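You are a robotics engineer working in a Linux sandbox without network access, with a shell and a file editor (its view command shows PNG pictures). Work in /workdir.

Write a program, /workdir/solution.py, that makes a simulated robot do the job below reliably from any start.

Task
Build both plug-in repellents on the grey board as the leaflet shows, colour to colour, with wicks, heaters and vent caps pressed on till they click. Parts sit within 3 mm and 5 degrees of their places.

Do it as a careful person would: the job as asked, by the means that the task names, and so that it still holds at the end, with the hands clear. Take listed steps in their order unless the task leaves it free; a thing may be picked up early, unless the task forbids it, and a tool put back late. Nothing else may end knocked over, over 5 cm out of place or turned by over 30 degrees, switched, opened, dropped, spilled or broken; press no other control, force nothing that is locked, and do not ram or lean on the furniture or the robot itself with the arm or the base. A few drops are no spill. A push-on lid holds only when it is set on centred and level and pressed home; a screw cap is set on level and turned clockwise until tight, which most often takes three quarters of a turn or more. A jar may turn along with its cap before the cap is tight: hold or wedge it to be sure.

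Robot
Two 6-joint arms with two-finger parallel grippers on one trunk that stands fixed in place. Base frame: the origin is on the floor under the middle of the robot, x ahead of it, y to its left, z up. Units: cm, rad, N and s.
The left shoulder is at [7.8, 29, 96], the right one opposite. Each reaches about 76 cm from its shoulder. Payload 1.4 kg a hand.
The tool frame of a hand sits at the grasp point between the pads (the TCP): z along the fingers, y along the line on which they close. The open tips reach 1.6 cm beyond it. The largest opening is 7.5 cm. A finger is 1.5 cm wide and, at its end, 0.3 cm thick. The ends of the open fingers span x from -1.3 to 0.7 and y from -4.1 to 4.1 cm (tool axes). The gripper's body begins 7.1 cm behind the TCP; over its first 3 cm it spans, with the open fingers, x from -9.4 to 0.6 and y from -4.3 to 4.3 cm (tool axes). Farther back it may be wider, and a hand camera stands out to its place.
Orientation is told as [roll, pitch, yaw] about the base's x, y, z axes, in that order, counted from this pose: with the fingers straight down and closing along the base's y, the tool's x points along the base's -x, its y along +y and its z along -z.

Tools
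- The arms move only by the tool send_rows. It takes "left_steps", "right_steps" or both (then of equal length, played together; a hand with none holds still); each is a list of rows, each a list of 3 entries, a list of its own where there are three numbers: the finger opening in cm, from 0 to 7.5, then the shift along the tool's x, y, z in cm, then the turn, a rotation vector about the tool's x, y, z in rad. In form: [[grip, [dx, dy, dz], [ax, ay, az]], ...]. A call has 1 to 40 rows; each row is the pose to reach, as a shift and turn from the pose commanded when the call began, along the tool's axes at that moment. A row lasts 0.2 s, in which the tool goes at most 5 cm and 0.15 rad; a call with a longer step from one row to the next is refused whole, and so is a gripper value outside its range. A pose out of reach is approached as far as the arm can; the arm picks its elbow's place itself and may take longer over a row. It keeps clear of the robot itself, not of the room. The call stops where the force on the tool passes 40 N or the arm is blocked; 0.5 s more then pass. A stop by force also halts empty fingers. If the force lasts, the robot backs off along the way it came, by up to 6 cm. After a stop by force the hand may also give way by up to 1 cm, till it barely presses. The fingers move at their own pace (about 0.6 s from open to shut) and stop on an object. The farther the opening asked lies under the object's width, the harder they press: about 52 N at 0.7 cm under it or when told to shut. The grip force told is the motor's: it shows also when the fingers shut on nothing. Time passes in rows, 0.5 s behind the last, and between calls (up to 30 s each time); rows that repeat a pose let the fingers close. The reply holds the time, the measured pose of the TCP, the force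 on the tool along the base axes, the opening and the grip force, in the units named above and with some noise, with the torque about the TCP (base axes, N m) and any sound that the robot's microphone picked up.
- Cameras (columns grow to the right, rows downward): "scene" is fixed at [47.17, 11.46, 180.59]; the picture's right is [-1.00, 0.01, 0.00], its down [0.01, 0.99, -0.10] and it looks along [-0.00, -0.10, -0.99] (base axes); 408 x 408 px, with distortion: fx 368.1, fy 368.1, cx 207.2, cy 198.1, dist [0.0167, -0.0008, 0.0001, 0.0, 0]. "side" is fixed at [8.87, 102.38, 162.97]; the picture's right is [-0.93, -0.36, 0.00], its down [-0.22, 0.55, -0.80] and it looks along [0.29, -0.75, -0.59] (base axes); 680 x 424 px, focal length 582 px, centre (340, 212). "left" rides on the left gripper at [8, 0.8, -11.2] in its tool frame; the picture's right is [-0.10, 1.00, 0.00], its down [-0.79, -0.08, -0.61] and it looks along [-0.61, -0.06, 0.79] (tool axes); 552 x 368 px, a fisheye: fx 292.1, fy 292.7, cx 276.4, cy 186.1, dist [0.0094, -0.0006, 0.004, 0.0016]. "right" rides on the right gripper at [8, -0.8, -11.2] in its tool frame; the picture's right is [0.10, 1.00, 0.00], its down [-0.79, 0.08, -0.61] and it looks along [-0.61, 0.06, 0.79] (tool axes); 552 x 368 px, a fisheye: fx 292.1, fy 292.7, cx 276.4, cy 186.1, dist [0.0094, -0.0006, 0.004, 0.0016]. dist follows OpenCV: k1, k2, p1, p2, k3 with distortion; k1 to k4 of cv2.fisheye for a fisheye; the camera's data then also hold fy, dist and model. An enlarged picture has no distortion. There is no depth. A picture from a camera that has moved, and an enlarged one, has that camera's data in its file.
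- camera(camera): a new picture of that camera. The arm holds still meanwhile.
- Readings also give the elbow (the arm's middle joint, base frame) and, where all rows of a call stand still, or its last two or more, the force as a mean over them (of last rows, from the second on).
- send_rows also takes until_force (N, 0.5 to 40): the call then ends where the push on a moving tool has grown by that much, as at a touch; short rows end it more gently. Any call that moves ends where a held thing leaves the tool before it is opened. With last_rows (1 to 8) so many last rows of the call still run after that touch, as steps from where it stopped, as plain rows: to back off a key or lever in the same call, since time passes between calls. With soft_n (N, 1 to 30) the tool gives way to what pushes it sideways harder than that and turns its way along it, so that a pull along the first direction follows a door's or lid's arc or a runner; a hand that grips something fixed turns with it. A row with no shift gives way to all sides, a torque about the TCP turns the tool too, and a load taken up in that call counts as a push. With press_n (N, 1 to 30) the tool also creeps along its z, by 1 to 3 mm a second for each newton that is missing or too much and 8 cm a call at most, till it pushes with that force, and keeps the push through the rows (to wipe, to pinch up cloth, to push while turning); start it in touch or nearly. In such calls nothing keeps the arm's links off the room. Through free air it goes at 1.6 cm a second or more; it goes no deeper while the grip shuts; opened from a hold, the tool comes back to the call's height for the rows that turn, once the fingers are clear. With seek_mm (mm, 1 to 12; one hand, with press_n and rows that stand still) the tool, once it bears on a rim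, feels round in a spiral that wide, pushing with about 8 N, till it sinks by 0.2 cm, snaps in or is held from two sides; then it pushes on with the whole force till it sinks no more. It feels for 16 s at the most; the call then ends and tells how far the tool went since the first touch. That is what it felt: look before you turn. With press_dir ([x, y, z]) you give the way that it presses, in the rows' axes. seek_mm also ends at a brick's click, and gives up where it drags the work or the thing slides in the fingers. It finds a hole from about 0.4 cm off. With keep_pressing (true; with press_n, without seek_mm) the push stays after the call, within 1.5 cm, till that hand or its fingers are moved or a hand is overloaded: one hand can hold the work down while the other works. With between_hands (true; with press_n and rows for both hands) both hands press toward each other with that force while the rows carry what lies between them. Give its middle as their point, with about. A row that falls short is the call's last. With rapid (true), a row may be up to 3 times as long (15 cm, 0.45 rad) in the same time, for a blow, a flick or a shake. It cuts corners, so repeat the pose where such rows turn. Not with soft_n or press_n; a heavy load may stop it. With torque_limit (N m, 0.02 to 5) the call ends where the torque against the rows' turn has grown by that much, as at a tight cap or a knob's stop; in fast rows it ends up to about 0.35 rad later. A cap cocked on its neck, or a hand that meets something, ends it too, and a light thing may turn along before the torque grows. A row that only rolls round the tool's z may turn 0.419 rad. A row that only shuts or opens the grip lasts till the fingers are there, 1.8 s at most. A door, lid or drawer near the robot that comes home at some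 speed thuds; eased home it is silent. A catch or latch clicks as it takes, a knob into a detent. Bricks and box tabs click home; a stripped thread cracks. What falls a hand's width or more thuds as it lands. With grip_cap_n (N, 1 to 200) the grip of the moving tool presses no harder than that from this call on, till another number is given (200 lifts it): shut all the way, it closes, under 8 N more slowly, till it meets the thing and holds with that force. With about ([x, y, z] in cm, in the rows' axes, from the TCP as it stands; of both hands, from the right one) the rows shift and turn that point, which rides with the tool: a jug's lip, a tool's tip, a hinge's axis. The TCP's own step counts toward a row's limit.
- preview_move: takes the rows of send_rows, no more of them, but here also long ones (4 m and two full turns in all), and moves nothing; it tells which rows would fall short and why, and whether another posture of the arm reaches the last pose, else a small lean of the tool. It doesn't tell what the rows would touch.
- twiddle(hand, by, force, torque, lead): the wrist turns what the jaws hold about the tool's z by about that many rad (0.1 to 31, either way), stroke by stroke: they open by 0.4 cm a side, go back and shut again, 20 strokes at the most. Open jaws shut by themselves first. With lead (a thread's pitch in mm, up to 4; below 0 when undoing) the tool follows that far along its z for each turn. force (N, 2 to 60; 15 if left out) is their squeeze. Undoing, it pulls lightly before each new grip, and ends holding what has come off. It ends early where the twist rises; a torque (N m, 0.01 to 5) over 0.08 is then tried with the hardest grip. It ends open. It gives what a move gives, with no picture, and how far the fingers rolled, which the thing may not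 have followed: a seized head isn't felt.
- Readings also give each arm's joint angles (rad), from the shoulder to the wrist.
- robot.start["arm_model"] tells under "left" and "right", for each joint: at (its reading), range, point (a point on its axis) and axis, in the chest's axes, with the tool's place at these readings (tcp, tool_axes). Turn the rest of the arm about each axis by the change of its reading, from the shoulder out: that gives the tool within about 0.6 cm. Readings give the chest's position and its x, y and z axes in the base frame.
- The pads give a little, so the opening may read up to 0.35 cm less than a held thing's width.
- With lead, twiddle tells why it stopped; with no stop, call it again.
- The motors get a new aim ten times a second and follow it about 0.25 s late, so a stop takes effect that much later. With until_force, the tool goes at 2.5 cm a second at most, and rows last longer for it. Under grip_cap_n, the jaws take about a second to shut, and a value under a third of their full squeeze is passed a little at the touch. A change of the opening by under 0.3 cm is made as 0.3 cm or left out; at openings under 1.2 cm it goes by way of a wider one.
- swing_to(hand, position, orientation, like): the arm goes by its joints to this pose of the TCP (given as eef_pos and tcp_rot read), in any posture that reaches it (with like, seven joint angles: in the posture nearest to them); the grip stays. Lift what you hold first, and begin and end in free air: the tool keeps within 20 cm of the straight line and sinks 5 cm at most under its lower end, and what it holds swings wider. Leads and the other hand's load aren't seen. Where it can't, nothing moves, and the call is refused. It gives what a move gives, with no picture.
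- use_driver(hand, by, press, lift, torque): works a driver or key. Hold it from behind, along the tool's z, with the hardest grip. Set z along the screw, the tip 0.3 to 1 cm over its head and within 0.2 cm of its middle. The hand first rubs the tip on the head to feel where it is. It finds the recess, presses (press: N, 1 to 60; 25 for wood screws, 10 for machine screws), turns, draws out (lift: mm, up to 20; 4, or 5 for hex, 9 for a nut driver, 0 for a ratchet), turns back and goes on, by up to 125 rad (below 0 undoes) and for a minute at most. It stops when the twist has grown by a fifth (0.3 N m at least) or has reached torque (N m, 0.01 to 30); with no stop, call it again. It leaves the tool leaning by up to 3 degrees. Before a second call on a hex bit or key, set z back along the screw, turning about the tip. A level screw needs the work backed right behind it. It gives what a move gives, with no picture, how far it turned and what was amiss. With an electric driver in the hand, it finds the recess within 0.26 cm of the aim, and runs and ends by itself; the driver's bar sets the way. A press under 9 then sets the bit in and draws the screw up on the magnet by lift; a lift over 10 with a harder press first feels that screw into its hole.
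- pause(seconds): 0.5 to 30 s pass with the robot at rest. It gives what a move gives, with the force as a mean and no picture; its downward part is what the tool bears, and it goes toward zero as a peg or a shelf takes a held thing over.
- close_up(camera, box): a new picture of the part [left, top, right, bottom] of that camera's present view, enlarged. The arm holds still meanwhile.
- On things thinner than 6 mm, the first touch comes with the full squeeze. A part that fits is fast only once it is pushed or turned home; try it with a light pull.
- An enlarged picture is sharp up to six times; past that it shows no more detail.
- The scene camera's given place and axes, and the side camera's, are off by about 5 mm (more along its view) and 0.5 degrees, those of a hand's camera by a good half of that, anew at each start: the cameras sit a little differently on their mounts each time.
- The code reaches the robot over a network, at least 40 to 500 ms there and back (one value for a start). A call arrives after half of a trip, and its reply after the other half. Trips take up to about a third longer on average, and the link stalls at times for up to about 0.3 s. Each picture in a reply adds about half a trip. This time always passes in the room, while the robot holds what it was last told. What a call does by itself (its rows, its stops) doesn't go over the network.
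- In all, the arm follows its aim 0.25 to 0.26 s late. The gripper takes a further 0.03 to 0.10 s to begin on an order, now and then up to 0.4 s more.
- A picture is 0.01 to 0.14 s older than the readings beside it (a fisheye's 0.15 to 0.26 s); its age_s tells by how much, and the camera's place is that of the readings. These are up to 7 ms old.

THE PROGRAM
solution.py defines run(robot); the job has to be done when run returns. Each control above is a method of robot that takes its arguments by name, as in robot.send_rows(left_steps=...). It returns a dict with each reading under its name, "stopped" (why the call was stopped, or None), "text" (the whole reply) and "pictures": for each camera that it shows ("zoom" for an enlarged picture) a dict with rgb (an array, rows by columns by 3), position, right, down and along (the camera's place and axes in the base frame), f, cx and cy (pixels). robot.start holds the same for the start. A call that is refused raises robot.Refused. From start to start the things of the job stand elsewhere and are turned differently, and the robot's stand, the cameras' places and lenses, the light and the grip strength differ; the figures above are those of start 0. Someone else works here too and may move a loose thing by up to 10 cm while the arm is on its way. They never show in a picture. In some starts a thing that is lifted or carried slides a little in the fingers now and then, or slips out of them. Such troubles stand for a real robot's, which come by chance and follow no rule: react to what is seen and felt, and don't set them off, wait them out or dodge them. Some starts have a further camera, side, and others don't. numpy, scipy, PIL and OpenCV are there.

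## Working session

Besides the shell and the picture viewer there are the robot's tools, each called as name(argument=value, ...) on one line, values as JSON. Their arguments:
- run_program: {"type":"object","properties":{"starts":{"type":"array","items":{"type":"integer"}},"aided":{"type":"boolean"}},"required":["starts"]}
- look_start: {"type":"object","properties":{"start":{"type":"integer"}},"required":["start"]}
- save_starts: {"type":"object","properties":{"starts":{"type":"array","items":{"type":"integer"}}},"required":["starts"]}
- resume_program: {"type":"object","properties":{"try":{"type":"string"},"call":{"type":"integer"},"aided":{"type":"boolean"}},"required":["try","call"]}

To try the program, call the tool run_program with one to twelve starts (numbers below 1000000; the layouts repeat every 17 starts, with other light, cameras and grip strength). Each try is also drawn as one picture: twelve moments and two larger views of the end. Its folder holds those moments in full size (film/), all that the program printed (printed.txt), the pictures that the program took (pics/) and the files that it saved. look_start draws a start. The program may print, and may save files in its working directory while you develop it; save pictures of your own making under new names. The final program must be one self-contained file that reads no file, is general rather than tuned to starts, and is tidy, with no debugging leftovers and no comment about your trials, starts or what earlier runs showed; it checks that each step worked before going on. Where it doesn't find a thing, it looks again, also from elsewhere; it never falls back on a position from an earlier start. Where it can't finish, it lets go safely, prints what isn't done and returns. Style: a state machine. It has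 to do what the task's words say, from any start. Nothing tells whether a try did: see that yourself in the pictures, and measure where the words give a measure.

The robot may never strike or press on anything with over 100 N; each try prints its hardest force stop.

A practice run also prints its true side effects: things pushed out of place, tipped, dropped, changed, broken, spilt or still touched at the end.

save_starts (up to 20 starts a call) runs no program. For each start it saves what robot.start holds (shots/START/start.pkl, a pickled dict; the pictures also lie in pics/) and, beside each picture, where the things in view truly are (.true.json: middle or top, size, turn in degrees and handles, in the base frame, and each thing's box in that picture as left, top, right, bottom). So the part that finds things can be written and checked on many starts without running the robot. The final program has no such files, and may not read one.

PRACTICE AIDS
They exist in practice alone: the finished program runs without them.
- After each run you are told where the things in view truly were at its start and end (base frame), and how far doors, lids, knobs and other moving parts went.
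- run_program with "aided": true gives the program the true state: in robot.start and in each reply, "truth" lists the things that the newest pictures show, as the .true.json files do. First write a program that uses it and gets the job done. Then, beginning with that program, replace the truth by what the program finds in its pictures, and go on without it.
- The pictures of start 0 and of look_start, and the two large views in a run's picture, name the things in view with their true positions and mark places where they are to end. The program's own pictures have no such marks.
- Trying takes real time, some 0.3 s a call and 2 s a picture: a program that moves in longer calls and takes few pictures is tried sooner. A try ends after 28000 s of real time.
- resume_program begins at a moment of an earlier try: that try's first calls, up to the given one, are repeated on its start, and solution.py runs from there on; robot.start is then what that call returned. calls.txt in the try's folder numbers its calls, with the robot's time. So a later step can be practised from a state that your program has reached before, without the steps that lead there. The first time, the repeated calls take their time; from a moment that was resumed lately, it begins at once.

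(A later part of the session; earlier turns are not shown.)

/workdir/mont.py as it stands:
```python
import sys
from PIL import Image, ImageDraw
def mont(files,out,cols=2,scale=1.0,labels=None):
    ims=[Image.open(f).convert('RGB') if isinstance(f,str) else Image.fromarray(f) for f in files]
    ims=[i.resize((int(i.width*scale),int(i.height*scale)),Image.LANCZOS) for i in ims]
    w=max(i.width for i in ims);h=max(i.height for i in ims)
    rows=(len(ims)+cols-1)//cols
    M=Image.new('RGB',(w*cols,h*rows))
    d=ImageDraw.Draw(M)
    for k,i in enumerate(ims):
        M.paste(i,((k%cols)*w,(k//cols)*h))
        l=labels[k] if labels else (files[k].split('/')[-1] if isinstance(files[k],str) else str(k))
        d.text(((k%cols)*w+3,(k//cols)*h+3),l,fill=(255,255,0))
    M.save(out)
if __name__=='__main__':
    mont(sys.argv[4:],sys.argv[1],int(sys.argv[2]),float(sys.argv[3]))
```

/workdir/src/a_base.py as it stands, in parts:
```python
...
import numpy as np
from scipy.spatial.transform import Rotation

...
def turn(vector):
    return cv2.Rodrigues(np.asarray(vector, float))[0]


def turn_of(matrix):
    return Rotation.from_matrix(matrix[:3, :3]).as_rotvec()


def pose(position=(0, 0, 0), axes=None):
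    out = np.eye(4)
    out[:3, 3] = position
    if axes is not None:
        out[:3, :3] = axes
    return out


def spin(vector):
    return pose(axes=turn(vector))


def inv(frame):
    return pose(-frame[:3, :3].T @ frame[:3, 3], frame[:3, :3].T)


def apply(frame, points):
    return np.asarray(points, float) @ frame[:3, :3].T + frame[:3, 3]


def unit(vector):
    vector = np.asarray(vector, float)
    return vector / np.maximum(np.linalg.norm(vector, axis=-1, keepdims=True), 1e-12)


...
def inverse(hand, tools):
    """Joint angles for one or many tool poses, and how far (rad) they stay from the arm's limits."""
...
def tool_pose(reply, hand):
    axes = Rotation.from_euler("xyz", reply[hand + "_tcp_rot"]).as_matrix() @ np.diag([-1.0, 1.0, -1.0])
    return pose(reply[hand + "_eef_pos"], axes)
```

View /workdir/v/a.png

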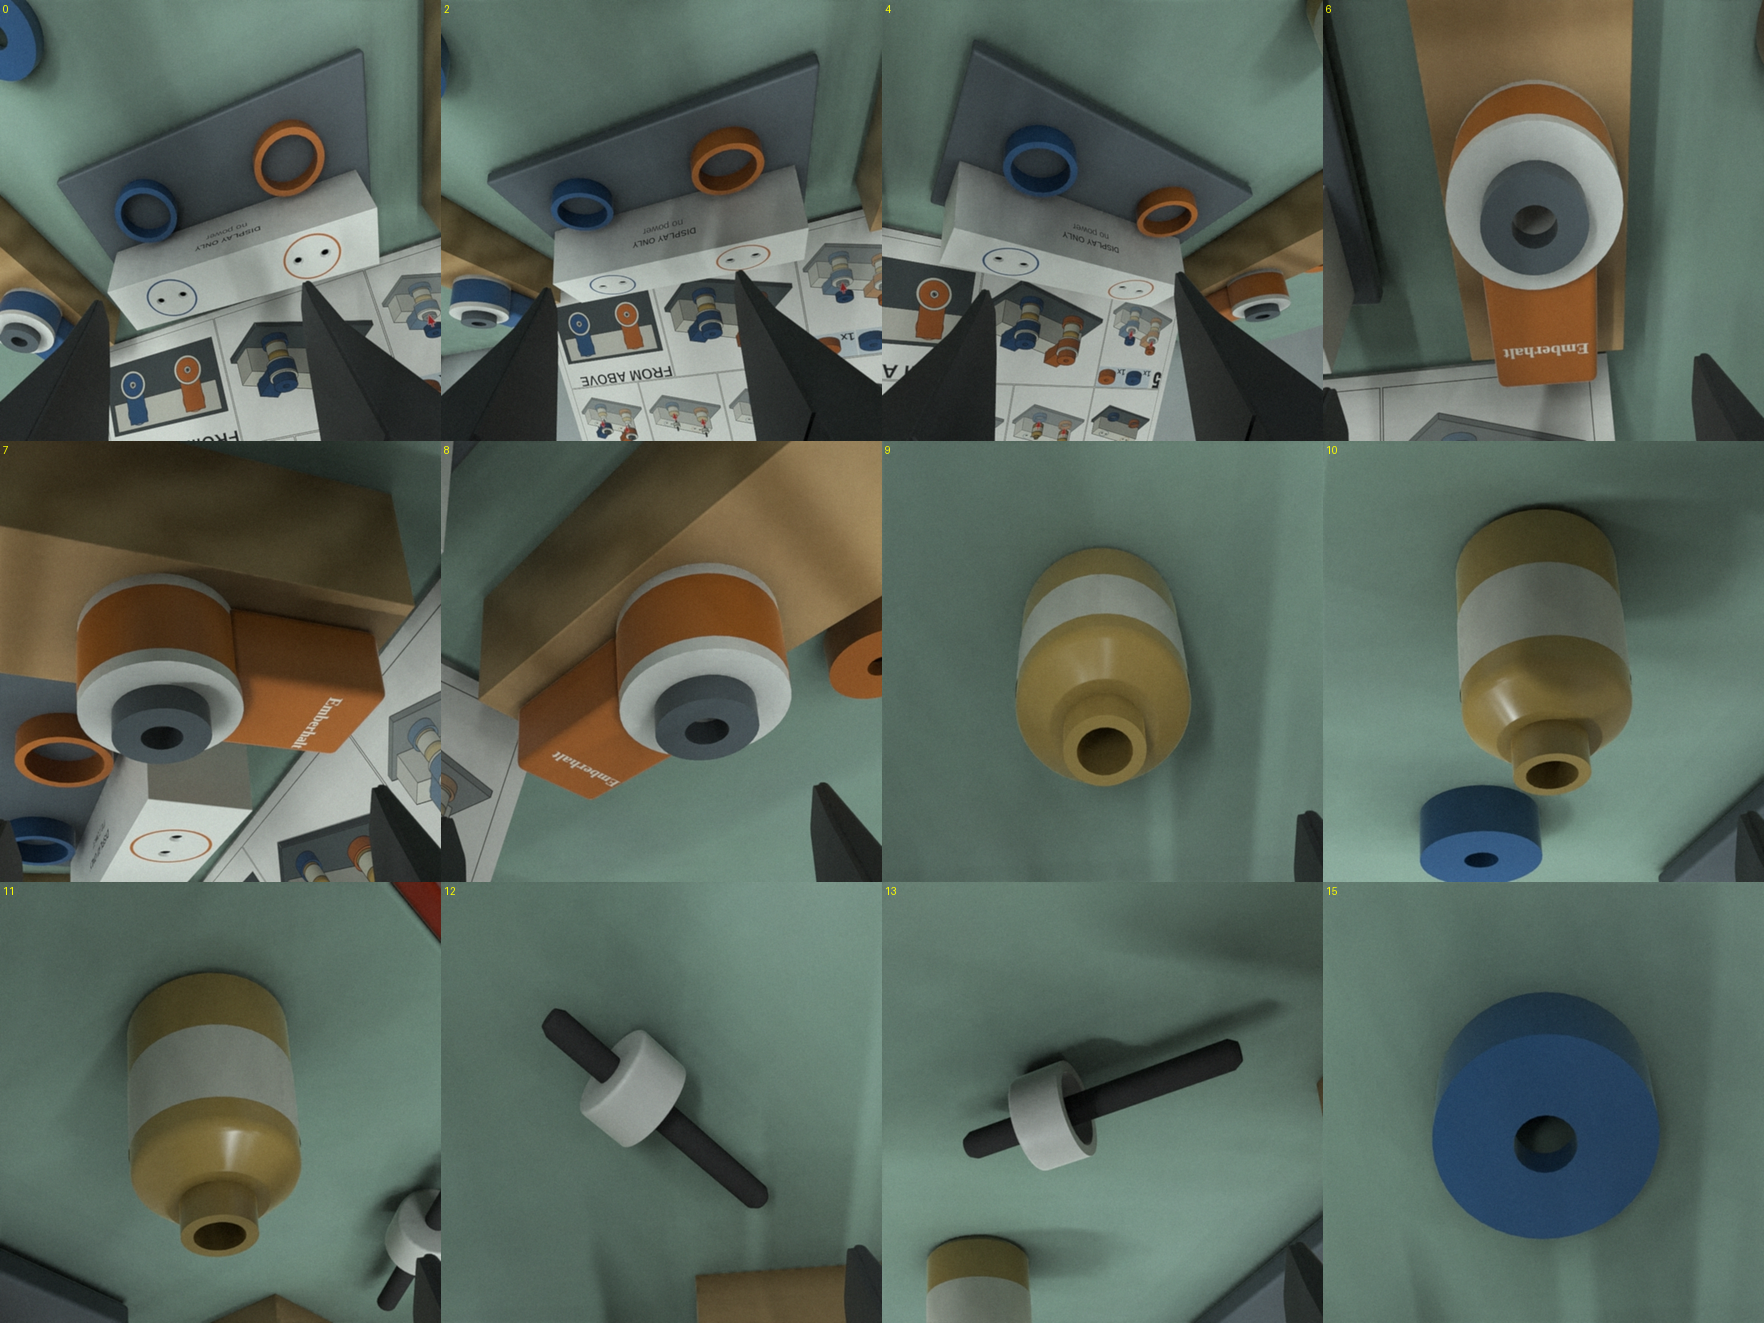

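```bash
cd /workdir; cat > src/b_shape.py <<'EOF'


# ---------------------------------------------------------------- shapes that can be ray-cast and outlined

PALETTE = {"table": (105, 135, 115), "white": (172, 176, 174), "plate": (62, 70, 78), "grey": (72, 80, 86),
           "black": (33, 34, 33), "orange": (150, 85, 38), "blue": (44, 78, 118), "amber": (130, 108, 52),
           "wood": (135, 103, 62), "steel": (130, 130, 130), "hole": (22, 22, 22), "unknown": (100, 105, 105)}
PAINT = {name: index for index, name in enumerate(PALETTE)}
TONES = np.log(np.array(list(PALETTE.values()), float) + 8.0)
CORNERS = np.array([[x, y, z] for x in (0, 1) for y in (0, 1) for z in (0, 1)])


class Shape:
    """A rigid model made of turned profiles and convex blocks, in its own frame (cm)."""

    def __init__(self):
        self.cones = np.zeros((0, 8))
        self.blocks = []
        self.marks = np.zeros((0, 7))

    def lathe(self, profile, centre=(0.0, 0.0), samples=40):
        """Profile rows are (radius, height, paint up to the next row, trust in the circle at this row)."""
        angle = np.arange(samples) * 2 * np.pi / samples
        out = np.stack([np.cos(angle), np.sin(angle), 0 * angle], 1)
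        for (r0, z0, paint, trust), following in zip(profile, profile[1:] + [None]):
            if following:
                self.cones = np.vstack([self.cones, [*centre, r0, z0, *following[:2], PAINT[paint], 1.0]])
            if trust:
                ring = np.c_[out * r0 + [*centre, z0], np.cross(Z, out), np.full(samples, trust)]
                self.marks = np.vstack([self.marks, ring[::1 if r0 > 0.7 else 2 if r0 > 0.35 else 4]])
        return self

    def line(self, start, end, trust, samples):
        start, end = np.asarray(start, float), np.asarray(end, float)
        part = (np.arange(samples)[:, None] + 0.5) / samples
        rows = np.c_[start + part * (end - start), np.tile([*unit(end - start), trust], (samples, 1))]
        self.marks = np.vstack([self.marks, rows])
        return self

    def block(self, points, paint):
        """The convex hull of the points."""
        planes = np.unique(ConvexHull(points).equations.round(5), axis=0)
        self.blocks.append((planes, PAINT[paint], np.asarray(points, float)))
        return self

    def box(self, low, high, paint, trust=1.0, samples=(12, 12, 4)):
        points = np.asarray(low) + CORNERS * (np.asarray(high) - low)
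        for index, corner in enumerate(CORNERS):
            for axis in np.flatnonzero(corner == 0):
                self.line(points[index], points[index + (4, 2, 1)[axis]], trust, samples[axis])
        return self.block(points, paint)

    def outline(self, eye):
        """Edge samples (point, tangent, trust), with the silhouettes of the turned faces seen from eye."""
        cx, cy, r0, z0, r1, z1 = self.cones[np.abs(self.cones[:, 3] - self.cones[:, 5]) > 0.25, :6].T
        away = np.hypot(eye[0] - cx, eye[1] - cy)
        ratio = (r0 + (r1 - r0) / (z1 - z0) * (eye[2] - z0)) / np.maximum(away, 1e-6)
        rows = [self.marks]
        for side in (-1, 1):
            angle = np.arctan2(eye[1] - cy, eye[0] - cx) + side * np.arccos(np.clip(ratio, -1, 1))
            start = np.stack([cx + r0 * np.cos(angle), cy + r0 * np.sin(angle), z0], 1)
            end = np.stack([cx + r1 * np.cos(angle), cy + r1 * np.sin(angle), z1], 1)
            count = np.clip(np.round(np.abs(z1 - z0) * 4), 2, 14).astype(int)
            which = np.repeat(np.arange(len(count)), count)
            part = ((np.arange(len(which)) - (np.cumsum(count) - count)[which] + 0.5) / count[which])[:, None]
            rows.append(np.c_[(start[which] + part * (end - start)[which]), unit(end - start)[which],
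                              np.abs(ratio[which]) < 1])
        return np.vstack(rows)

    def cast(self, eye, rays):
        """Depth, paint and normal of the first face that each unit ray from eye meets."""
        depth, paint, normal = np.full(len(rays), np.inf), np.zeros(len(rays), int), np.zeros((len(rays), 3))
        dx, dy, dz = rays.T[:, :, None]
        with np.errstate(divide="ignore", invalid="ignore"):
            if len(self.cones):
                cx, cy, r0, z0, r1, z1, paints, _ = self.cones.T
                ox, oy, oz = eye[0] - cx, eye[1] - cy, eye[2] - z0
                flat = np.abs(z1 - z0) < 1e-6
                slope = np.where(flat, 0.0, (r1 - r0) / (z1 - z0))
                a = dx ** 2 + dy ** 2 - (slope * dz) ** 2
                b = ox * dx + oy * dy - (r0 + slope * oz) * slope * dz
                root = np.sqrt(b ** 2 - a * (ox ** 2 + oy ** 2 - (r0 + slope * oz) ** 2))
                hits = -oz / dz
                radius = np.hypot(ox + hits * dx, oy + hits * dy)
                hits = np.where(flat & (hits > 0) & ((radius - r0) * (radius - r1) <= 0), hits, np.inf)
                for t in ((-b - root) / a, (-b + root) / a):
                    z = oz + t * dz
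                    hits = np.where(~flat & (t > 0) & (z * (z - z1 + z0) <= 0) & (t < hits), t, hits)
                first = hits.argmin(1)
                depth, paint = hits.min(1), paints[first].astype(int)
                out = (eye + np.minimum(depth, 1e3)[:, None] * rays)[:, :2] - self.cones[first, :2]
                normal = np.where(flat[first, None], Z, unit(np.c_[unit(out), -slope[first]]))
            for planes, colour, _ in self.blocks:
                speed = rays @ planes[:, :3].T
                t = -(planes[:, :3] @ eye + planes[:, 3]) / speed
                enter = np.where(speed < 0, t, -np.inf)
                near = enter.max(1)
                hit = (near < np.where(speed >= 0, t, np.inf).min(1)) & (near > 0) & (near < depth)
                depth[hit], paint[hit], normal[hit] = near[hit], colour, planes[enter.argmax(1)[hit], :3]
        return depth, paint, normal * -np.sign((normal * rays).sum(1))[:, None]
EOF
cat > src/c_view.py <<'EOF'


# ---------------------------------------------------------------- fitting shapes to pictures

TABLE_Z = 74.0


class View:
    """An undistorted picture with the camera's pose (x right, y down, z along the view)."""

    def __init__(self, picture, camera=None):
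        axes = np.array([picture["right"], picture["down"], picture["along"]], float).T
        self.camera = pose(picture["position"], Rotation.from_matrix(axes).as_matrix()) if camera is None else camera
        self.f = float(picture["f"])
        self.centre = np.array([picture["cx"], picture["cy"]], float) - 0.5
        self.rgb = np.asarray(picture["rgb"], np.float32)
        self.size = np.array(self.rgb.shape[1::-1])
        self.blurred = {}

    def smooth(self, sigma):
        sigma = round(sigma, 1)
        if sigma not in self.blurred:
            self.blurred[sigma] = cv2.GaussianBlur(self.rgb, (0, 0), sigma)
        return self.blurred[sigma]

    def project(self, points):
        local = apply(inv(self.camera), points)
        return local[..., :2] / np.maximum(local[..., 2:], 0.1) * self.f + self.centre

    def rays(self, pixels):
        flat = (np.asarray(pixels, float) - self.centre) / self.f
        return unit(np.concatenate([flat, np.ones_like(flat[..., :1])], -1)) @ self.camera[:3, :3].T

    def on_level(self, pixels, height):
        rays = self.rays(pixels)
        return self.camera[:3, 3] + rays * (height - self.camera[2, 3]) / np.minimum(rays[..., 2:], -1e-3)

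    def inside(self, pixels, margin=2):
        return ((pixels >= margin) & (pixels <= self.size - 1 - margin)).all(-1)

    def cast(self, bodies, pixels):
        """What a list of (shape, pose) shows at these pixels: depth, paint, normal."""
        eye, rays = self.camera[:3, 3], self.rays(pixels)
        depth, paint = np.full(len(rays), np.inf), np.full(len(rays), PAINT["table"])
        normal = np.tile(Z, (len(rays), 1))
        for shape, frame in bodies:
            d, p, n = shape.cast(apply(inv(frame), eye), rays @ frame[:3, :3])
            hit = d < depth
            depth[hit], paint[hit], normal[hit] = d[hit], p[hit], n[hit] @ frame[:3, :3].T
        return depth, paint, normal


def sample(image, pixels):
    pixels = pixels.astype(np.float32)
    return cv2.remap(image, pixels[..., 0], pixels[..., 1], cv2.INTER_LINEAR, borderMode=cv2.BORDER_REPLICATE)


class Edges:
    """The visible edge samples of a posed shape, with the change of colour to expect across each."""

    def __init__(self, view, shape, frame, others=(), gap=1.2):
        eye = view.camera[:3, 3]
        rows = shape.outline(apply(inv(frame), eye))
        points = apply(frame, rows[:, :3])
        pixels = view.project(points)
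        index = np.flatnonzero((rows[:, 6] > 0) & view.inside(pixels, 3))
        points, pixels = points[index], pixels[index]
        across = unit(view.project(points + 0.01 * rows[index, 3:6] @ frame[:3, :3].T) - pixels)[:, ::-1] * [1, -1]
        sides = np.r_[pixels - gap * across, pixels + gap * across]
        depth, paint, normal = view.cast([(shape, frame), *others], sides)
        depth, paint, normal = depth.reshape(2, -1), paint.reshape(2, -1), normal.reshape(2, -1, 3)
        distance = np.linalg.norm(points - eye, axis=1)
        slack = 0.12 + np.sqrt(5 * gap * distance / view.f)
        free = view.cast([(shape, frame), *others], pixels)[0] > distance - 0.08
        seen = free & (np.abs(depth.min(0) - distance) < slack)
        step = (paint[0] != paint[1]) | ((normal[0] * normal[1]).sum(1) < 0.8)
        shade = 0.22 * np.clip(normal[..., 2] - 1, -2.0, 0)
        change = TONES[paint[1]] - TONES[paint[0]] + (shade[1] - shade[0])[:, None]
        keep = seen & step
        self.index, self.local = index[keep], rows[index[keep], :3]
        self.pixels, self.across, self.change = pixels[keep], across[keep], change[keep]
        self.plain = (paint[0] == paint[1])[keep]
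        self.vague = (paint == PAINT["unknown"]).any(0)[keep]
        self.trust = rows[index[keep], 6] * np.where(self.plain, 0.6, 1.0)

    def __len__(self):
        return len(self.index)

    def agreement(self, change):
        """How well (0..1) changes of log colour, one row of them per sample, fit the expected ones."""
        light, wanted = change.mean(-1), self.change.mean(-1)[:, None]
        hue, wanted_hue = change - light[..., None], (self.change - wanted)[:, None]
        size = np.linalg.norm(wanted_hue, axis=-1)
        along = (hue * wanted_hue).sum(-1) / np.maximum(size, 1e-6) ** 2
        stray = np.linalg.norm(hue - np.clip(along, 0, 1.4)[..., None] * wanted_hue, axis=-1)
        by_hue = np.clip(along / 0.5, -1, 1) * np.minimum(size / 0.2, 1)
        signed = np.clip(light * np.sign(wanted) / np.maximum(0.45 * np.abs(wanted), 0.1), -1, 1)
        sure = np.clip(np.abs(wanted) / 0.5, 0, 1)
        by_light = sure * signed + (1 - sure) * np.minimum(np.abs(light) / 0.15, 0.8)
        share = np.minimum(size / 0.3, 0.85)
        fit = np.clip(share * by_hue + (1 - share) * by_light, 0, 1)
        fit /= 1 + (stray / (0.12 + 0.3 * size + 0.15 * np.abs(light))) ** 4
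        return np.where(self.vague[:, None], np.minimum(np.linalg.norm(change, axis=-1) / 0.4, 0.6), fit)


def slide(view, shape, frame, others, reach, grain):
    """Slides the outline over the picture by up to reach (cm); gives the best score and pose.

    grain (cm) is the step of the search, and about as much as the outline may be wrong in shape."""
    edges = Edges(view, shape, frame, others)
    if len(edges) < 12:
        return 0.0, frame
    middle = apply(frame, edges.local.mean(0))
    scale = view.f / apply(inv(view.camera), middle)[2]
    step = max(grain * scale, 1.0)
    count = int(np.ceil(reach * scale / step))
    shifts = step * np.stack(np.meshgrid(*[np.arange(-count, count + 1)] * 2), -1).reshape(-1, 2)
    shifts = shifts[np.linalg.norm(shifts, axis=1) <= (count + 0.5) * step]
    image = np.log(view.smooth(0.5 * step) + 8.0)
    spots, side = edges.pixels[:, None] + shifts, step * edges.across[:, None]
    fit = edges.agreement(sample(image, spots + side) - sample(image, spots - side)) * view.inside(spots)
    scores = edges.trust @ fit / edges.trust.sum()
    best = (scores - 0.04 * (shifts ** 2).sum(1) / (reach * scale) ** 2).argmax()
    before, after = view.rays(view.project(middle) + [[0, 0], shifts[best]])
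    swing = pose(view.camera[:3, 3]) @ spin(np.cross(before, after)) @ pose(-view.camera[:3, 3])
    return scores[best], swing @ frame


def find_edges(view, edges, reach):
    """For each sample, the offset (px) across the edge to the likeliest picture edge, and its likelihood."""
    step = max(reach / 10.0, 0.5)
    half = max(int(round(1.6 / step)), 1)
    offsets = step * np.arange(-int(reach / step) - half - 1, int(reach / step) + half + 2)
    along = edges.across[:, None, ::-1] * [1, -1]
    spots = edges.pixels[:, None] + offsets[:, None] * edges.across[:, None]
    image = view.smooth(max(0.7, 0.6 * step))
    profile = sum(sample(image, spots + k * along) for k in (-1.5, 0, 1.5)) / 3
    slope = np.linalg.norm(profile[:, 2:] - profile[:, :-2], axis=-1)
    slope = slope[:, half - 1:slope.shape[1] - half + 1]
    logs = np.log(profile + 8.0)
    fit = edges.agreement(logs[:, 2 * half:] - logs[:, :-2 * half])[:, 1:-1]
    left, middle, right = slope[:, :-2], slope[:, 1:-1], slope[:, 2:]
    offsets = offsets[half + 1:-half - 1]
    fit = fit * ((middle >= left) & (middle > right)) * view.inside(spots[:, half + 1:-half - 1])
    rows = np.arange(len(fit))
    best = (fit * middle ** 0.3 * np.exp(-0.7 * (offsets / reach) ** 2)).argmax(1)
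    left, middle, right = left[rows, best], middle[rows, best], right[rows, best]
    fine = 0.5 * (left - right) / np.minimum(left - 2 * middle + right, -1e-6)
    return offsets[best] + step * np.clip(fine, -1, 1), fit[rows, best]


def nudged(frame, twist, pivot):
    return pose(pivot + twist[:3]) @ spin(twist[3:]) @ pose(-pivot) @ frame


def refine(view, shape, frame, others=(), prior=None, spread=(1.0, 0.08), reaches=(0.4, 0.25, 0.15, 0.08, 0.05)):
    """Fits the pose to the picture's edges. Gives the share of the outline that fits, and the pose.

    spread holds the standard deviations about the prior pose: of position and of angle, or of all six."""
    prior = frame if prior is None else prior
    stiffness = np.diag(1.0 / np.repeat(spread, 6 // len(spread)) ** 2)
    share = 0.0
    for reach in reaches:
        edges = Edges(view, shape, frame, others)
        if len(edges) < 12:
            return 0.0, frame
        middle = edges.local.mean(0)
        scale = view.f / apply(inv(view.camera) @ frame, middle)[2]
        reach = max(reach * scale, 2.0)
        offsets, fit = find_edges(view, edges, reach)
        targets = edges.pixels + offsets[:, None] * edges.across
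        noise = max(0.12 * reach, 0.5)
        for width in (4.0, 2.5, 1.5, 1.5):
            points, pivot = apply(frame, edges.local), apply(frame, middle)
            local = apply(inv(view.camera), points)
            slope = np.c_[edges.across, -(edges.across * local[:, :2]).sum(1) / local[:, 2]] * view.f / local[:, 2:]
            slope = slope @ view.camera[:3, :3].T
            jacobian = np.c_[slope, np.cross(points - pivot, slope)]
            error = ((targets - view.project(points)) * edges.across).sum(1)
            weight = edges.trust * fit / (1 + (error / (width * noise)) ** 2) ** 2 / (3 * noise) ** 2
            back = np.r_[apply(prior, middle) - pivot, turn_of(prior @ inv(frame))]
            twist = np.linalg.solve(jacobian.T * weight @ jacobian + stiffness,
                                    jacobian.T @ (weight * error) + stiffness @ back)
            frame = nudged(frame, twist, pivot)
        share = float(edges.trust @ (np.minimum(fit / 0.6, 1) * (np.abs(error) < 1.2 + 0.012 * scale)) / edges.trust.sum())
    return share, frame
EOF
sed -i 's/^from scipy.spatial.transform import Rotation/from scipy.spatial import ConvexHull\nfrom scipy.spatial.transform import Rotation/' src/a_base.py
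cat > pm.py <<'EOF'
# parametrised models, for measuring dimensions
PB=dict(L=22,W=12.5,t=0.8,sl=10,sy0=1.2,sy1=5.8,H=6.4,rx=5.5,ry=-1.5,ro=2.4,ri=1.95,rh=2.0,ky=3.5,ko=2.05,ki=1.88,hx=0.95,hr=0.33)
def m_board(p):
    s=Shape().box((-p['L']/2,-p['W']/2,0),(p['L']/2,p['W']/2,p['t']),'plate',0.3,(24,14,1))
    s.box((-p['sl'],p['sy0'],p['t']),(p['sl'],p['sy1'],p['H']),'white',1.0,(30,8,8))
    for x,c in ((-p['rx'],'orange'),(p['rx'],'blue')):
        s.lathe([(p['ro'],p['t'],c,0.6),(p['ro'],p['rh'],c,1),(p['ri'],p['rh'],c,1),(p['ri'],p['t'],c,0.4)],(x,p['ry']))
        s.lathe([(p['ko'],p['H']+0.005,c,1),(p['ki'],p['H']+0.005,c,1)],(x,p['ky']))
        for d in (-1,1): s.lathe([(p['hr'],p['H']+0.005,'hole',0.3),(0,p['H']+0.005,'hole',0)],(x+d*p['hx'],p['ky']))
    return s
PBo=dict(R=1.8,z1=1.3,z2=3.1,z3=3.6,r4=1.62,z4=3.95,rn=0.78,z5=4.5,H=5.4,rh=0.52,ch=0.1)
def m_bottle(p):
    R=p['R']
    return Shape().lathe([(0,0,'amber',0),(R-p['ch'],0,'amber',0.5),(R,p['ch'],'amber',0.5),(R,p['z1'],'white',1),(R,p['z2'],'amber',1),(R,p['z3'],'amber',0),(p['r4'],p['z4'],'amber',0),(p['rn'],p['z5'],'amber',0.4),(p['rn'],p['H'],'amber',1),(p['rh'],p['H'],'amber',1),(p['rh'],4.0,'hole',0),(0,4.0,'hole',0)])
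PW=dict(r=0.38,rt=0.25,zt=0.25,z0=3.9,z1=5.3,R=1.13,ri=0.88,H=7.1,ch=0.08)
def m_wick(p):
    r=p['r']
    return Shape().lathe([(0,0,'black',0),(p['rt'],0,'black',1),(r,p['zt'],'black',0),(r,p['z0']+0.9,'hole',0),(p['ri'],p['z0']+0.9,'grey',0),(p['ri'],p['z0'],'white',0.5),(p['R'],p['z0'],'white',1),(p['R'],p['z1']-p['ch'],'white',0.7),(p['R']-p['ch'],p['z1'],'white',0.7),(r,p['z1'],'black',1),(r,p['H']-p['zt'],'black',0),(p['rt'],p['H'],'black',1),(0,p['H'],'black',0)])
PC=dict(R=2.1,H=1.7,rh=0.58,ri=1.55,zi=1.1)
def m_cap(p,c='blue'):
    return Shape().lathe([(p['ri'],0,c,1),(p['R'],0,c,1),(p['R'],p['H'],c,1),(p['rh'],p['H'],c,1),(p['rh'],p['zi'],c,1),(p['ri'],p['zi'],c,0.5),(p['ri'],0,c,0)])
PH=dict(R=2.5,z1=0.3,z2=2.5,z3=2.9,rs=1.45,H=3.8,rh=0.58,w=1.8,l=6.9,hb=2.6,Rc=2.5,ky=5.0)
def m_heater(p,c='orange'):
    R=p['R']
    s=Shape().lathe([(1.3,0,'white',1),(R,0,'white',1),(R,p['z1'],c,1),(R,p['z2'],'white',1),(R,p['z3'],'white',1),(p['rs'],p['z3'],'grey',1),(p['rs'],p['H'],'grey',1),(p['rh'],p['H'],'grey',1),(p['rh'],2.0,'hole',0),(1.3,2.0,'hole',0),(1.3,0,'hole',0)])
    s.box((-p['w'],1.7,0),(p['w'],p['l'],p['hb']),c,0.7,(10,14,7))
    for d in (-1,1): s.lathe([(0,-1.8,'steel',0),(0.22,-1.8,'steel',0.5),(0.22,0,'steel',0)],(d*0.95,p['ky']))
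    return s
def m_block(): return Shape().box((-3,-8.5,0),(3,8.5,4.7),'wood',1,(8,20,6))
EOF
cat > dv.py <<'EOF'
import sys,pickle,time
for f in ['a_base','b_shape','c_view']: exec(open(f'/workdir/src/{f}.py').read())
exec(open('/workdir/pm.py').read())
from mont import mont
np.set_printoptions(precision=3,suppress=True,linewidth=170)
def draw(view,bodies,others=(),k=1,img=None,col=(0,255,0)):
    im=np.ascontiguousarray(view.rgb.clip(0,255).astype(np.uint8)) if img is None else img
    if img is None and k!=1: im=cv2.resize(im,None,fx=k,fy=k,interpolation=cv2.INTER_CUBIC)
    for s,T in bodies:
        e=Edges(view,s,T,others)
        if not len(e): continue
        o,f=find_edges(view,e,3)
        for p,oo,ff in zip(e.pixels,o,f):
            c=col if (abs(oo)<1.5 and ff>0.3) else (255,0,0)
            cv2.circle(im,tuple((((p+0.5)*k-0.5)*16).astype(int)),14,c,-1,cv2.LINE_AA,4)
    return im
def yawp(x,y,z,deg): return pose((x,y,z),turn(Z*np.radians(deg)))
EOF
cat > t2.py <<'EOF'
from dv import *
B=m_board(PB); T0=yawp(53.5,15.6,74,-92); ims=[]
for run in ['006_start18','006_start1']:
  for i,l in enumerate(pickle.load(open(f'runs/{run}/log.pkl','rb'))):
    if l['tag']!='board': continue
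    v=View(l['pic']); t=time.time()
    sc,T=slide(v,B,T0,(),4,0.25)
    q,T=refine(v,B,T,spread=(2,0.1),reaches=(0.8,0.6,0.4,0.25,0.15,0.1))
    E=T0@inv(T); tool=tool_pose(l['read'],l['hand'])
    print(run,i,round(sc,2),round(q,2),'dpos',(E@tool)[:3,3]-tool[:3,3],'drot',np.degrees(turn_of(E)),round(time.time()-t,2))
    ims.append(draw(v,[(B,T)]))
mont([ims[i] for i in (0,2,4,6,7,8)],'v/a.png',3,1.0)
EOF
python3 t2.py
```

```text
006_start18 0 0.46 0.72 dpos [ 0.341 -0.48  -0.676] drot [-0.339 -0.67   0.044] 0.19
006_start18 1 0.5 0.68 dpos [-0.365 -0.429 -0.661] drot [-0.286 -2.823 -0.133] 0.14
006_start18 2 0.48 0.56 dpos [ 0.185 -0.17  -0.993] drot [-0.523 -2.694 -0.614] 0.12
006_start18 3 0.45 0.53 dpos [-0.176 -0.495 -0.343] drot [ 0.102 -3.047 -0.06 ] 0.13
006_start18 4 0.48 0.56 dpos [ 0.097  0.439 -1.016] drot [-1.149 -2.212 -0.551] 0.13
006_start18 5 0.46 0.73 dpos [ 0.364 -0.389 -0.682] drot [-0.283 -0.783  0.268] 0.13
006_start18 18 0.48 0.5 dpos [-0.26   0.372 -0.8  ] drot [-1.614 -3.017  0.38 ] 0.12
006_start1 0 0.5 0.75 dpos [ 0.073 -0.494 -0.261] drot [-0.243 -0.828  0.722] 0.14
006_start1 1 0.52 0.73 dpos [-0.579 -0.349 -0.235] drot [-0.234 -2.998  0.398] 0.13
006_start1 2 0.53 0.59 dpos [-0.173 -0.168 -0.689] drot [-0.657 -2.628 -0.181] 0.12
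006_start1 3 0.5 0.55 dpos [-0.491 -0.274  0.001] drot [ 0.12  -3.056  0.538] 0.13
006_start1 4 0.51 0.58 dpos [-0.119  0.175 -0.668] drot [-1.425 -2.253 -0.158] 0.13
006_start1 5 0.51 0.76 dpos [ 0.157 -0.448 -0.255] drot [-0.184 -0.866  0.761] 0.13
006_start1 18 0.48 0.51 dpos [-0.429  0.082 -0.599] drot [-1.285 -3.035  0.6  ] 0.12
```

View /workdir/v/a.png

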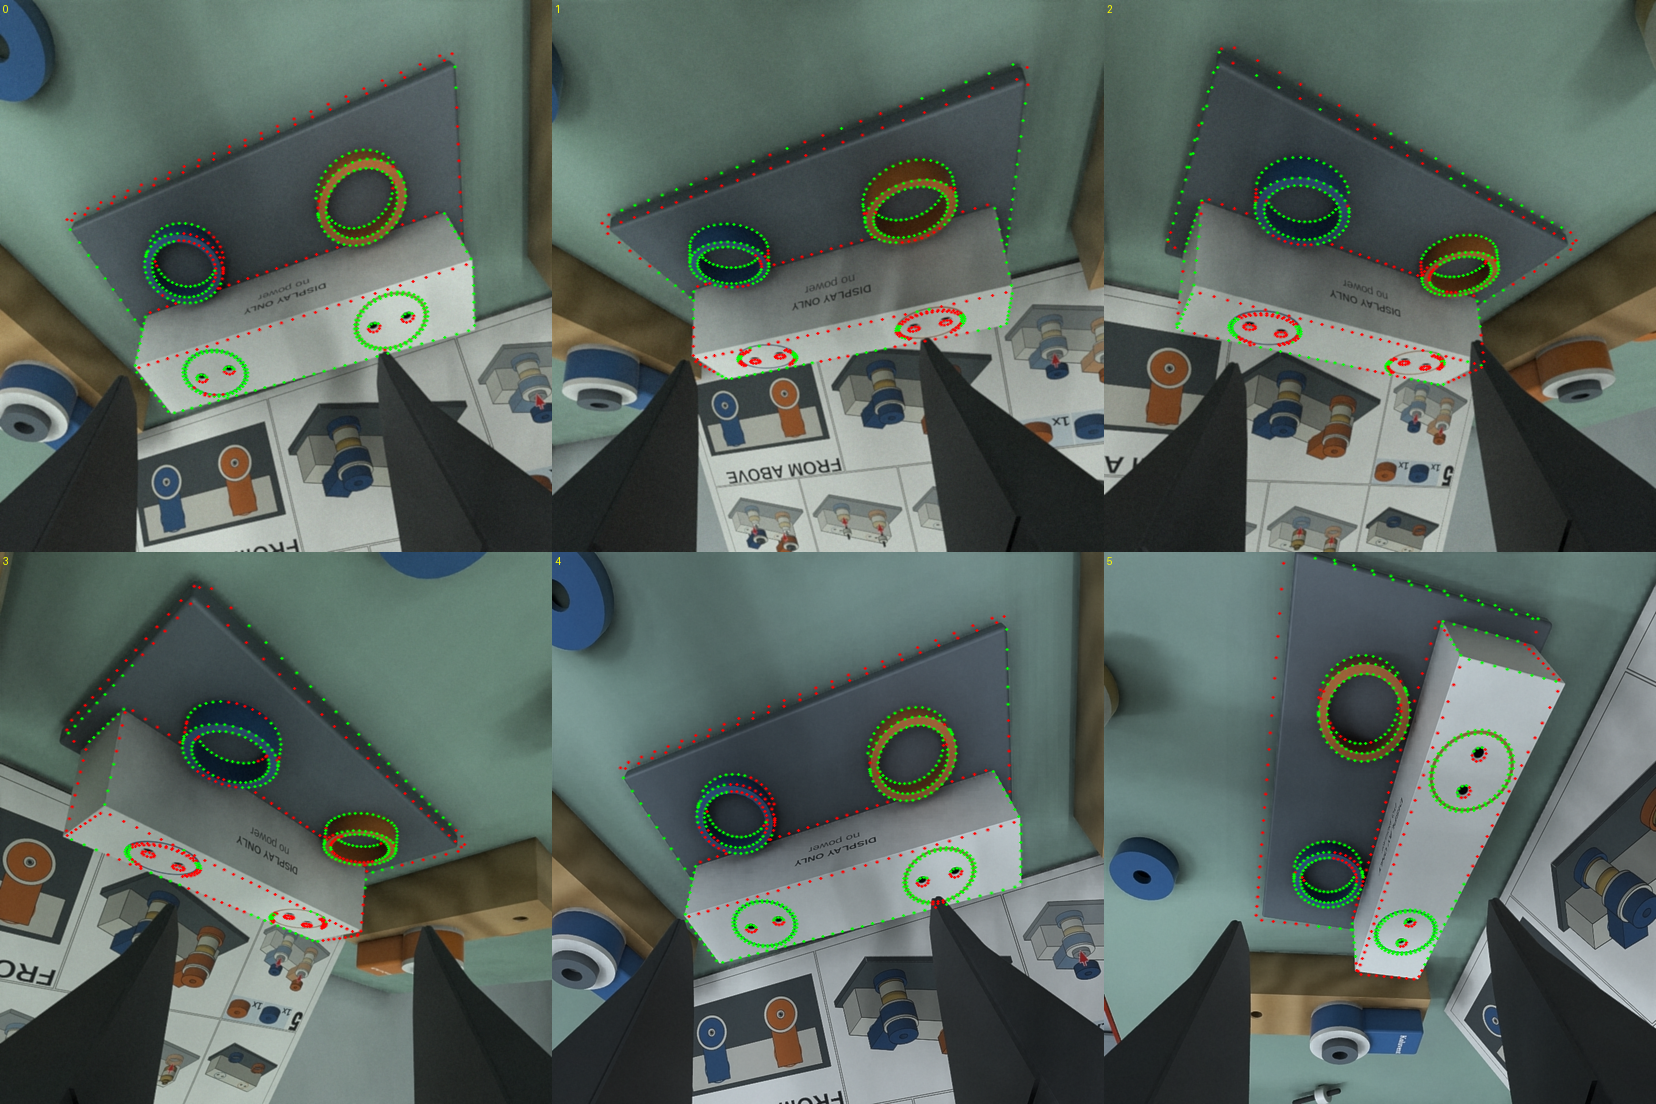

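```bash
cd /workdir; cat > ba.py <<'EOF'
from dv import *
def ba(make,P,fixed,views,reaches=(0.3,0.25,0.2,0.15,0.12,0.1,0.08,0.06,0.06,0.06),others=None,verbose=True,sig=0.3):
    """views: list of [view,T]"""
    P=dict(P); keys=[k for k in P if k not in fixed]; P0=dict(P)
    for reach in reaches:
        S=make(P); Sd=[make({**P,k:P[k]+1e-4}) for k in keys]
        n=len(keys)+6*len(views); H=np.zeros((n,n)); g=np.zeros(n); errs=[]
        for j,(v,T) in enumerate(views):
            e=Edges(v,S,T,others(j) if others else ()); sc=v.f/apply(inv(v.camera)@T,e.local.mean(0))[2]
            r=max(reach*sc,2); o,f=find_edges(v,e,r)
            eye=apply(inv(T),v.camera[:3,3]); J=np.zeros((len(e),n))
            for a,s in enumerate(Sd):
                rows=s.outline(eye)
                if len(rows)==len(S.outline(eye)): J[:,a]=((v.project(apply(T,rows[e.index,:3]))-e.pixels)*e.across).sum(1)/1e-4
            for a in range(6):
                J[:,len(keys)+6*j+a]=((v.project(apply(nudged(T,np.eye(6)[a]*1e-5,T[:3,3]),e.local))-e.pixels)*e.across).sum(1)/1e-5
            w=e.trust*f/(1+(o/max(0.6*r,1.0))**2)**2
            H+=J.T*w@J; g+=J.T@(w*o); errs.append(np.median(np.abs(o[f>0.3])))
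        D=np.r_[np.full(len(keys),1/sig**2),np.tile([1,1,1,300,300,300],len(views))]
        dx=np.linalg.solve(H+np.diag(D),g)
        for a,k in enumerate(keys): P[k]+=dx[a]
        for j,vt in enumerate(views): vt[1]=nudged(vt[1],dx[len(keys)+6*j:][:6],vt[1][:3,3])
    if verbose: print({k:round(float(x),3) for k,x in P.items()},np.round(errs,2))
    return P
def load(tag,runs=('006_start1','006_start18','006_start35')):
    return [l for r in runs for l in pickle.load(open(f'/workdir/runs/{r}/log.pkl','rb')) if l['tag']==tag]
def picfile(path):
    import json; from PIL import Image
    d=json.load(open(path+'.json')); d['rgb']=np.array(Image.open(path+'.png').convert('RGB')); return d
EOF
cat > t3.py <<'EOF'
from ba import *
ims=[]
def prep(ls,S,T0,reach=2.5,others=()):
    out=[]
    for l in ls:
        v=View(l['pic']); sc,T=slide(v,S,T0,others,reach,0.15); q,T=refine(v,S,T,others,spread=(1,0.05),reaches=(0.5,0.4,0.3,0.2)); out.append([v,T])
    return out
PB.update(sy0=1.3,sy1=5.9)
V=prep(load('board'),m_board(PB),yawp(53.5,15.6,74,-92),4)+prep([dict(pic=picfile(f'runs/002_start0/pics/00{i}_zoom')) for i in (8,9)],m_board(PB),yawp(53.1,6.1,74,105),3)
P=ba(m_board,PB,['rx','H','ky'],V,reaches=(0.6,0.5,0.4,0.3,0.25,0.2,0.15,0.12,0.1,0.1,0.1)); ims.append(draw(V[1][0],[(m_board(P),V[1][1])]));ims.append(draw(V[-1][0],[(m_board(P),V[-1][1])]))
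V=prep(load('bottle'),m_bottle(PBo),yawp(37,19.3,74,0)); P=ba(m_bottle,PBo,['H'],V); ims.append(draw(V[1][0],[(m_bottle(P),V[1][1])]))
V=prep(load('cap'),m_cap(PC),yawp(38.6,7.9,74,0)); P=ba(m_cap,PC,['R'],V); ims.append(draw(V[1][0],[(m_cap(P),V[1][1])]))
T0=yawp(37.8,29.8,75.15,42+180)@spin(Y*np.pi/2)@pose((0,0,-3.55))
V=prep(load('wick',('006_start18','006_start35')),m_wick(PW),T0); P=ba(m_wick,PW,['H'],V,reaches=(0.5,0.4,0.3,0.2,0.15,0.1,0.08,0.06,0.06)); ims.append(draw(V[1][0],[(m_wick(P),V[1][1])]))
O=[(m_block(),yawp(52.3,33.4,74,-90))]
V=prep(load('heater'),m_heater(PH),yawp(53.3,33.4,78.7,-90),others=[]); P=ba(m_heater,PH,['R'],V,others=lambda j:[(O[0][0],V[j][1]@pose((0,-1,-4.7)))]); ims.append(draw(V[1][0],[(m_heater(P),V[1][1])]))
mont(ims,'v/a.png',3,1.0)
EOF
python3 t3.py
```

```text
{'L': 21.886, 'W': 12.024, 't': 1.222, 'sl': 9.988, 'sy0': 1.082, 'sy1': 5.865, 'H': 6.4, 'rx': 5.5, 'ry': -1.722, 'ro': 2.348, 'ri': 1.892, 'rh': 2.515, 'ky': 3.5, 'ko': 2.008, 'ki': 1.844, 'hx': 0.945, 'hr': 0.256} [0.11 0.09 0.13 0.14 0.14 0.11 0.18 0.11 0.13 0.14 0.18 0.17 0.12 0.17 0.1  0.11 0.13 0.15 0.16 0.1  0.16 0.13 0.18]
{'R': 1.871, 'z1': 1.478, 'z2': 3.34, 'z3': 3.848, 'r4': 1.765, 'z4': 4.018, 'rn': 0.822, 'z5': 4.567, 'H': 5.4, 'rh': 0.553, 'ch': 0.066} [0.13 0.11 0.09 0.16 0.16 0.11 0.13 0.09 0.13]
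{'R': 2.1, 'H': 1.712, 'rh': 0.591, 'ri': 1.55, 'zi': 1.006} [0.08 0.12 0.09 0.1  0.12 0.11 0.09 0.11 0.11]
{'r': 0.35, 'rt': 0.247, 'zt': 0.25, 'z0': 3.984, 'z1': 5.297, 'R': 1.157, 'ri': 0.883, 'H': 7.1, 'ch': 0.056} [0.19 0.19 0.26 0.21 0.16 0.2 ]
{'R': 2.5, 'z1': 0.373, 'z2': 2.57, 'z3': 2.997, 'rs': 1.495, 'H': 3.796, 'rh': 0.636, 'w': 1.741, 'l': 6.848, 'hb': 2.419, 'Rc': 2.5, 'ky': 5.0} [0.17 0.15 0.15 0.13 0.16 0.16 0.14 0.17 0.15]
```

View /workdir/v/a.png

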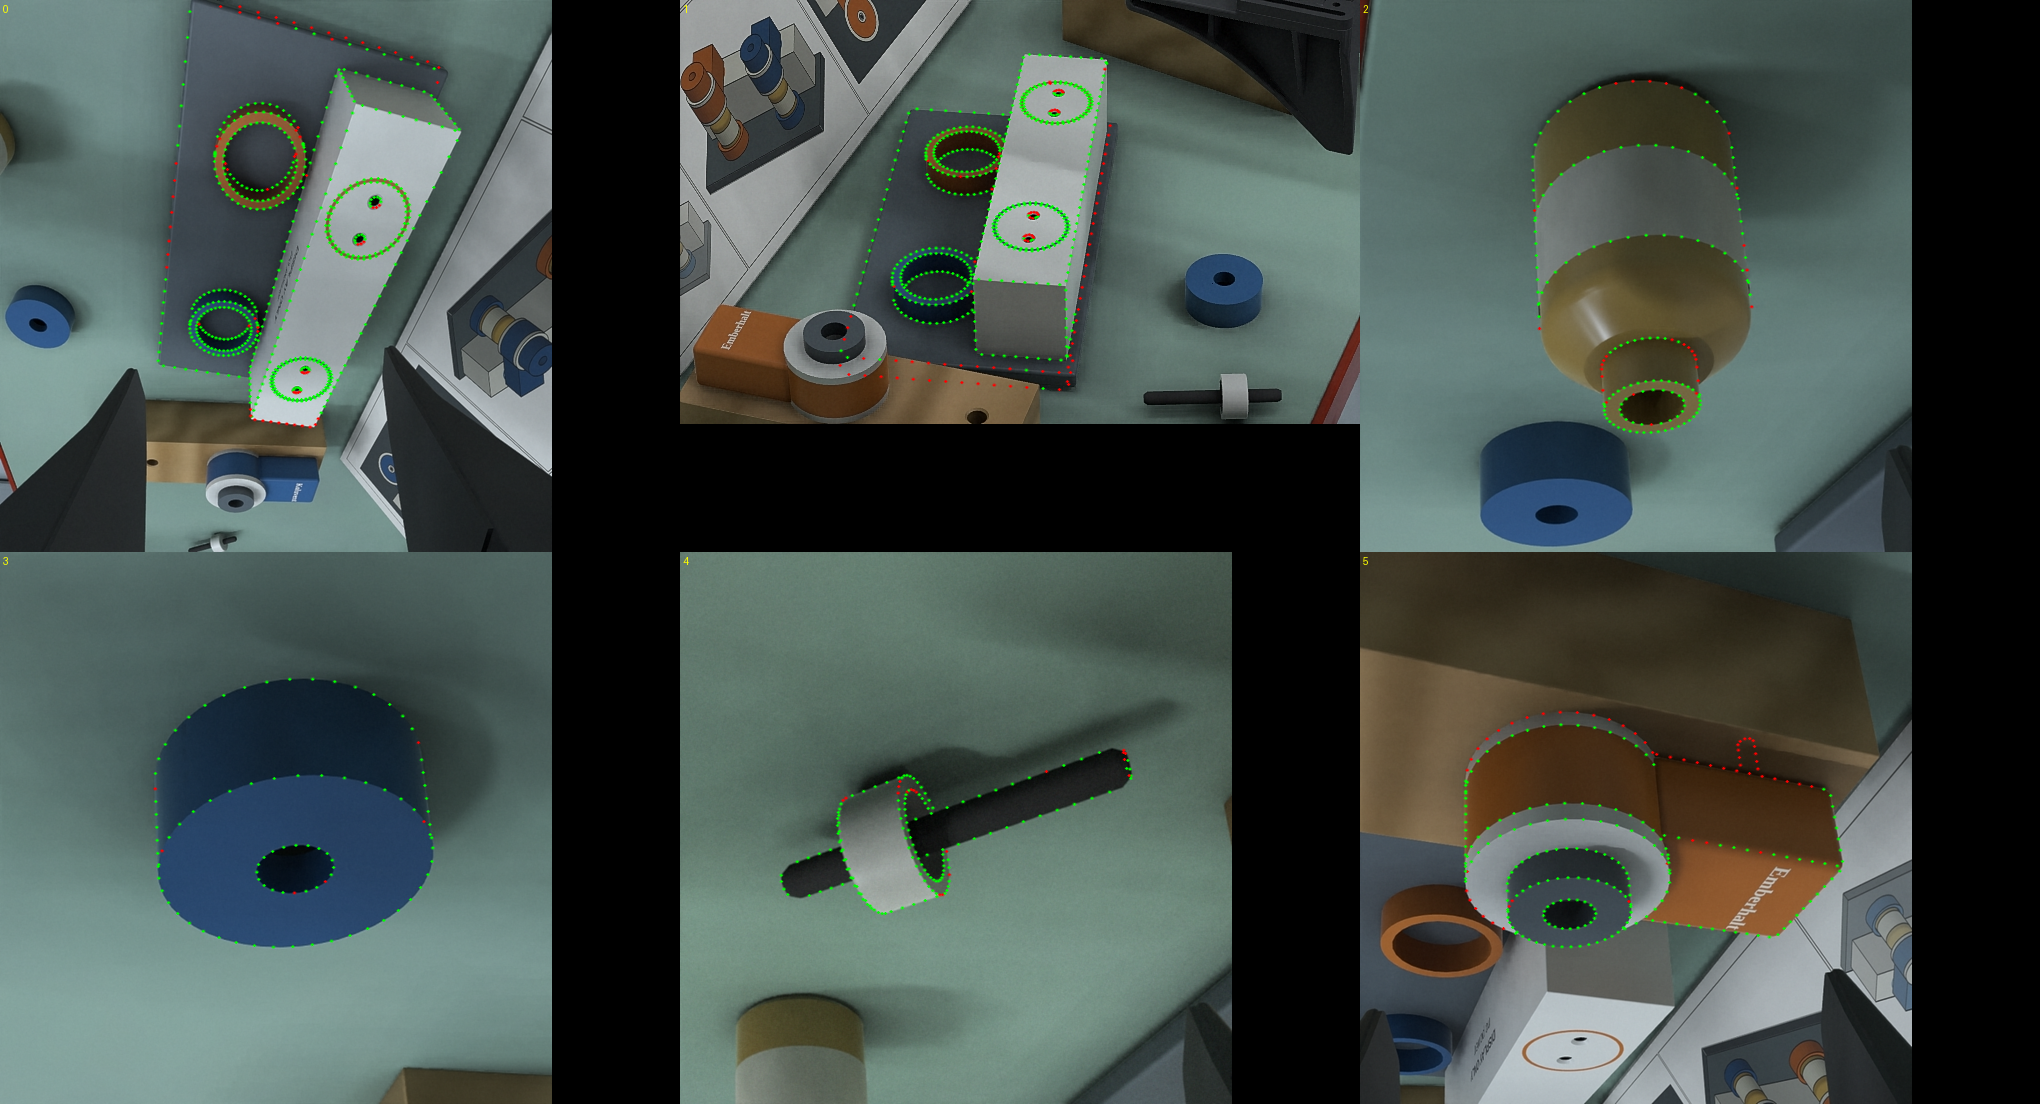

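```bash
cd /workdir
cat > x2.py <<'EOF'
import pickle, time
def eul(R): return Rotation.from_matrix(R@np.diag([-1.,1,-1])).as_euler('xyz').tolist()
def run(robot):
    log=[]
    robot.swing_to(hand='right',position=[25,-45,100],orientation=[0,0,-0.6])
    P=robot.start['pictures']['side']; C=P['position']
    def own(h,r,tag):
        for box in ([176,130,376,250],[110,150,480,368]):
            z=robot.close_up(camera=h,box=box); log.append(dict(tag=tag,hand=h,pic=z['pictures']['zoom'],read={k:v for k,v in r.items() if k!='pictures'}))
    r=robot.swing_to(hand='left',position=[35,50,88],orientation=[0,0,0.3])
    for g in (7.5,4,0,7.5):
        r=robot.send_rows(left_steps=[[g,[0,0,0],[0,0,0]]]); own('left',r,'own')
    for axis,sg in ((1,1),(0,1),(0,-1),(2,1)):
        best=None
        for p in ([35,30,105],[30,45,110],[40,45,105],[45,20,110],[25,50,120]):
          p=np.array(p,float); d=unit(C-p)
          for s in ((1,-1) if axis==1 else (sg,)):
            for a in np.arange(0,6.28,0.1):
                u=turn(d*a)@unit(np.cross(d,Z)); cols=[None]*3
                cols[axis]=d*s; cols[(axis+1)%3]=u; cols[(axis+2)%3]=np.cross(d*s,u)
                T=pose(p,np.array(cols).T); q,m=inverse('left',T)
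                if best is None or m>best[0]: best=(m,T)
        print(axis,best[0]); T=best[1]
        try: r=robot.swing_to(hand='left',position=T[:3,3].tolist(),orientation=eul(T[:3,:3]))
        except robot.Refused as e: print(e); continue
        for cz,w in ((-9,14),(-2,6)):
            c=np.array([P['right'],P['down'],P['along']])@(apply(T,[-1,0,cz])-C); u=c[:2]/c[2]*P['f']+[P['cx'],P['cy']]; w=w/c[2]*P['f']
            try: z=robot.close_up(camera='side',box=[int(max(0,u[0]-w)),int(max(0,u[1]-w)),int(min(680,u[0]+w)),int(min(424,u[1]+w))])
            except robot.Refused as e: print(e); continue
            log.append(dict(tag='ext',hand='left',pic=z['pictures']['zoom'],read={k:v for k,v in r.items() if k!='pictures'}))
    pickle.dump(log,open('log.pkl','wb'))
EOF
cat src/a_base.py x2.py > solution.py
```

```text
(no output)
```

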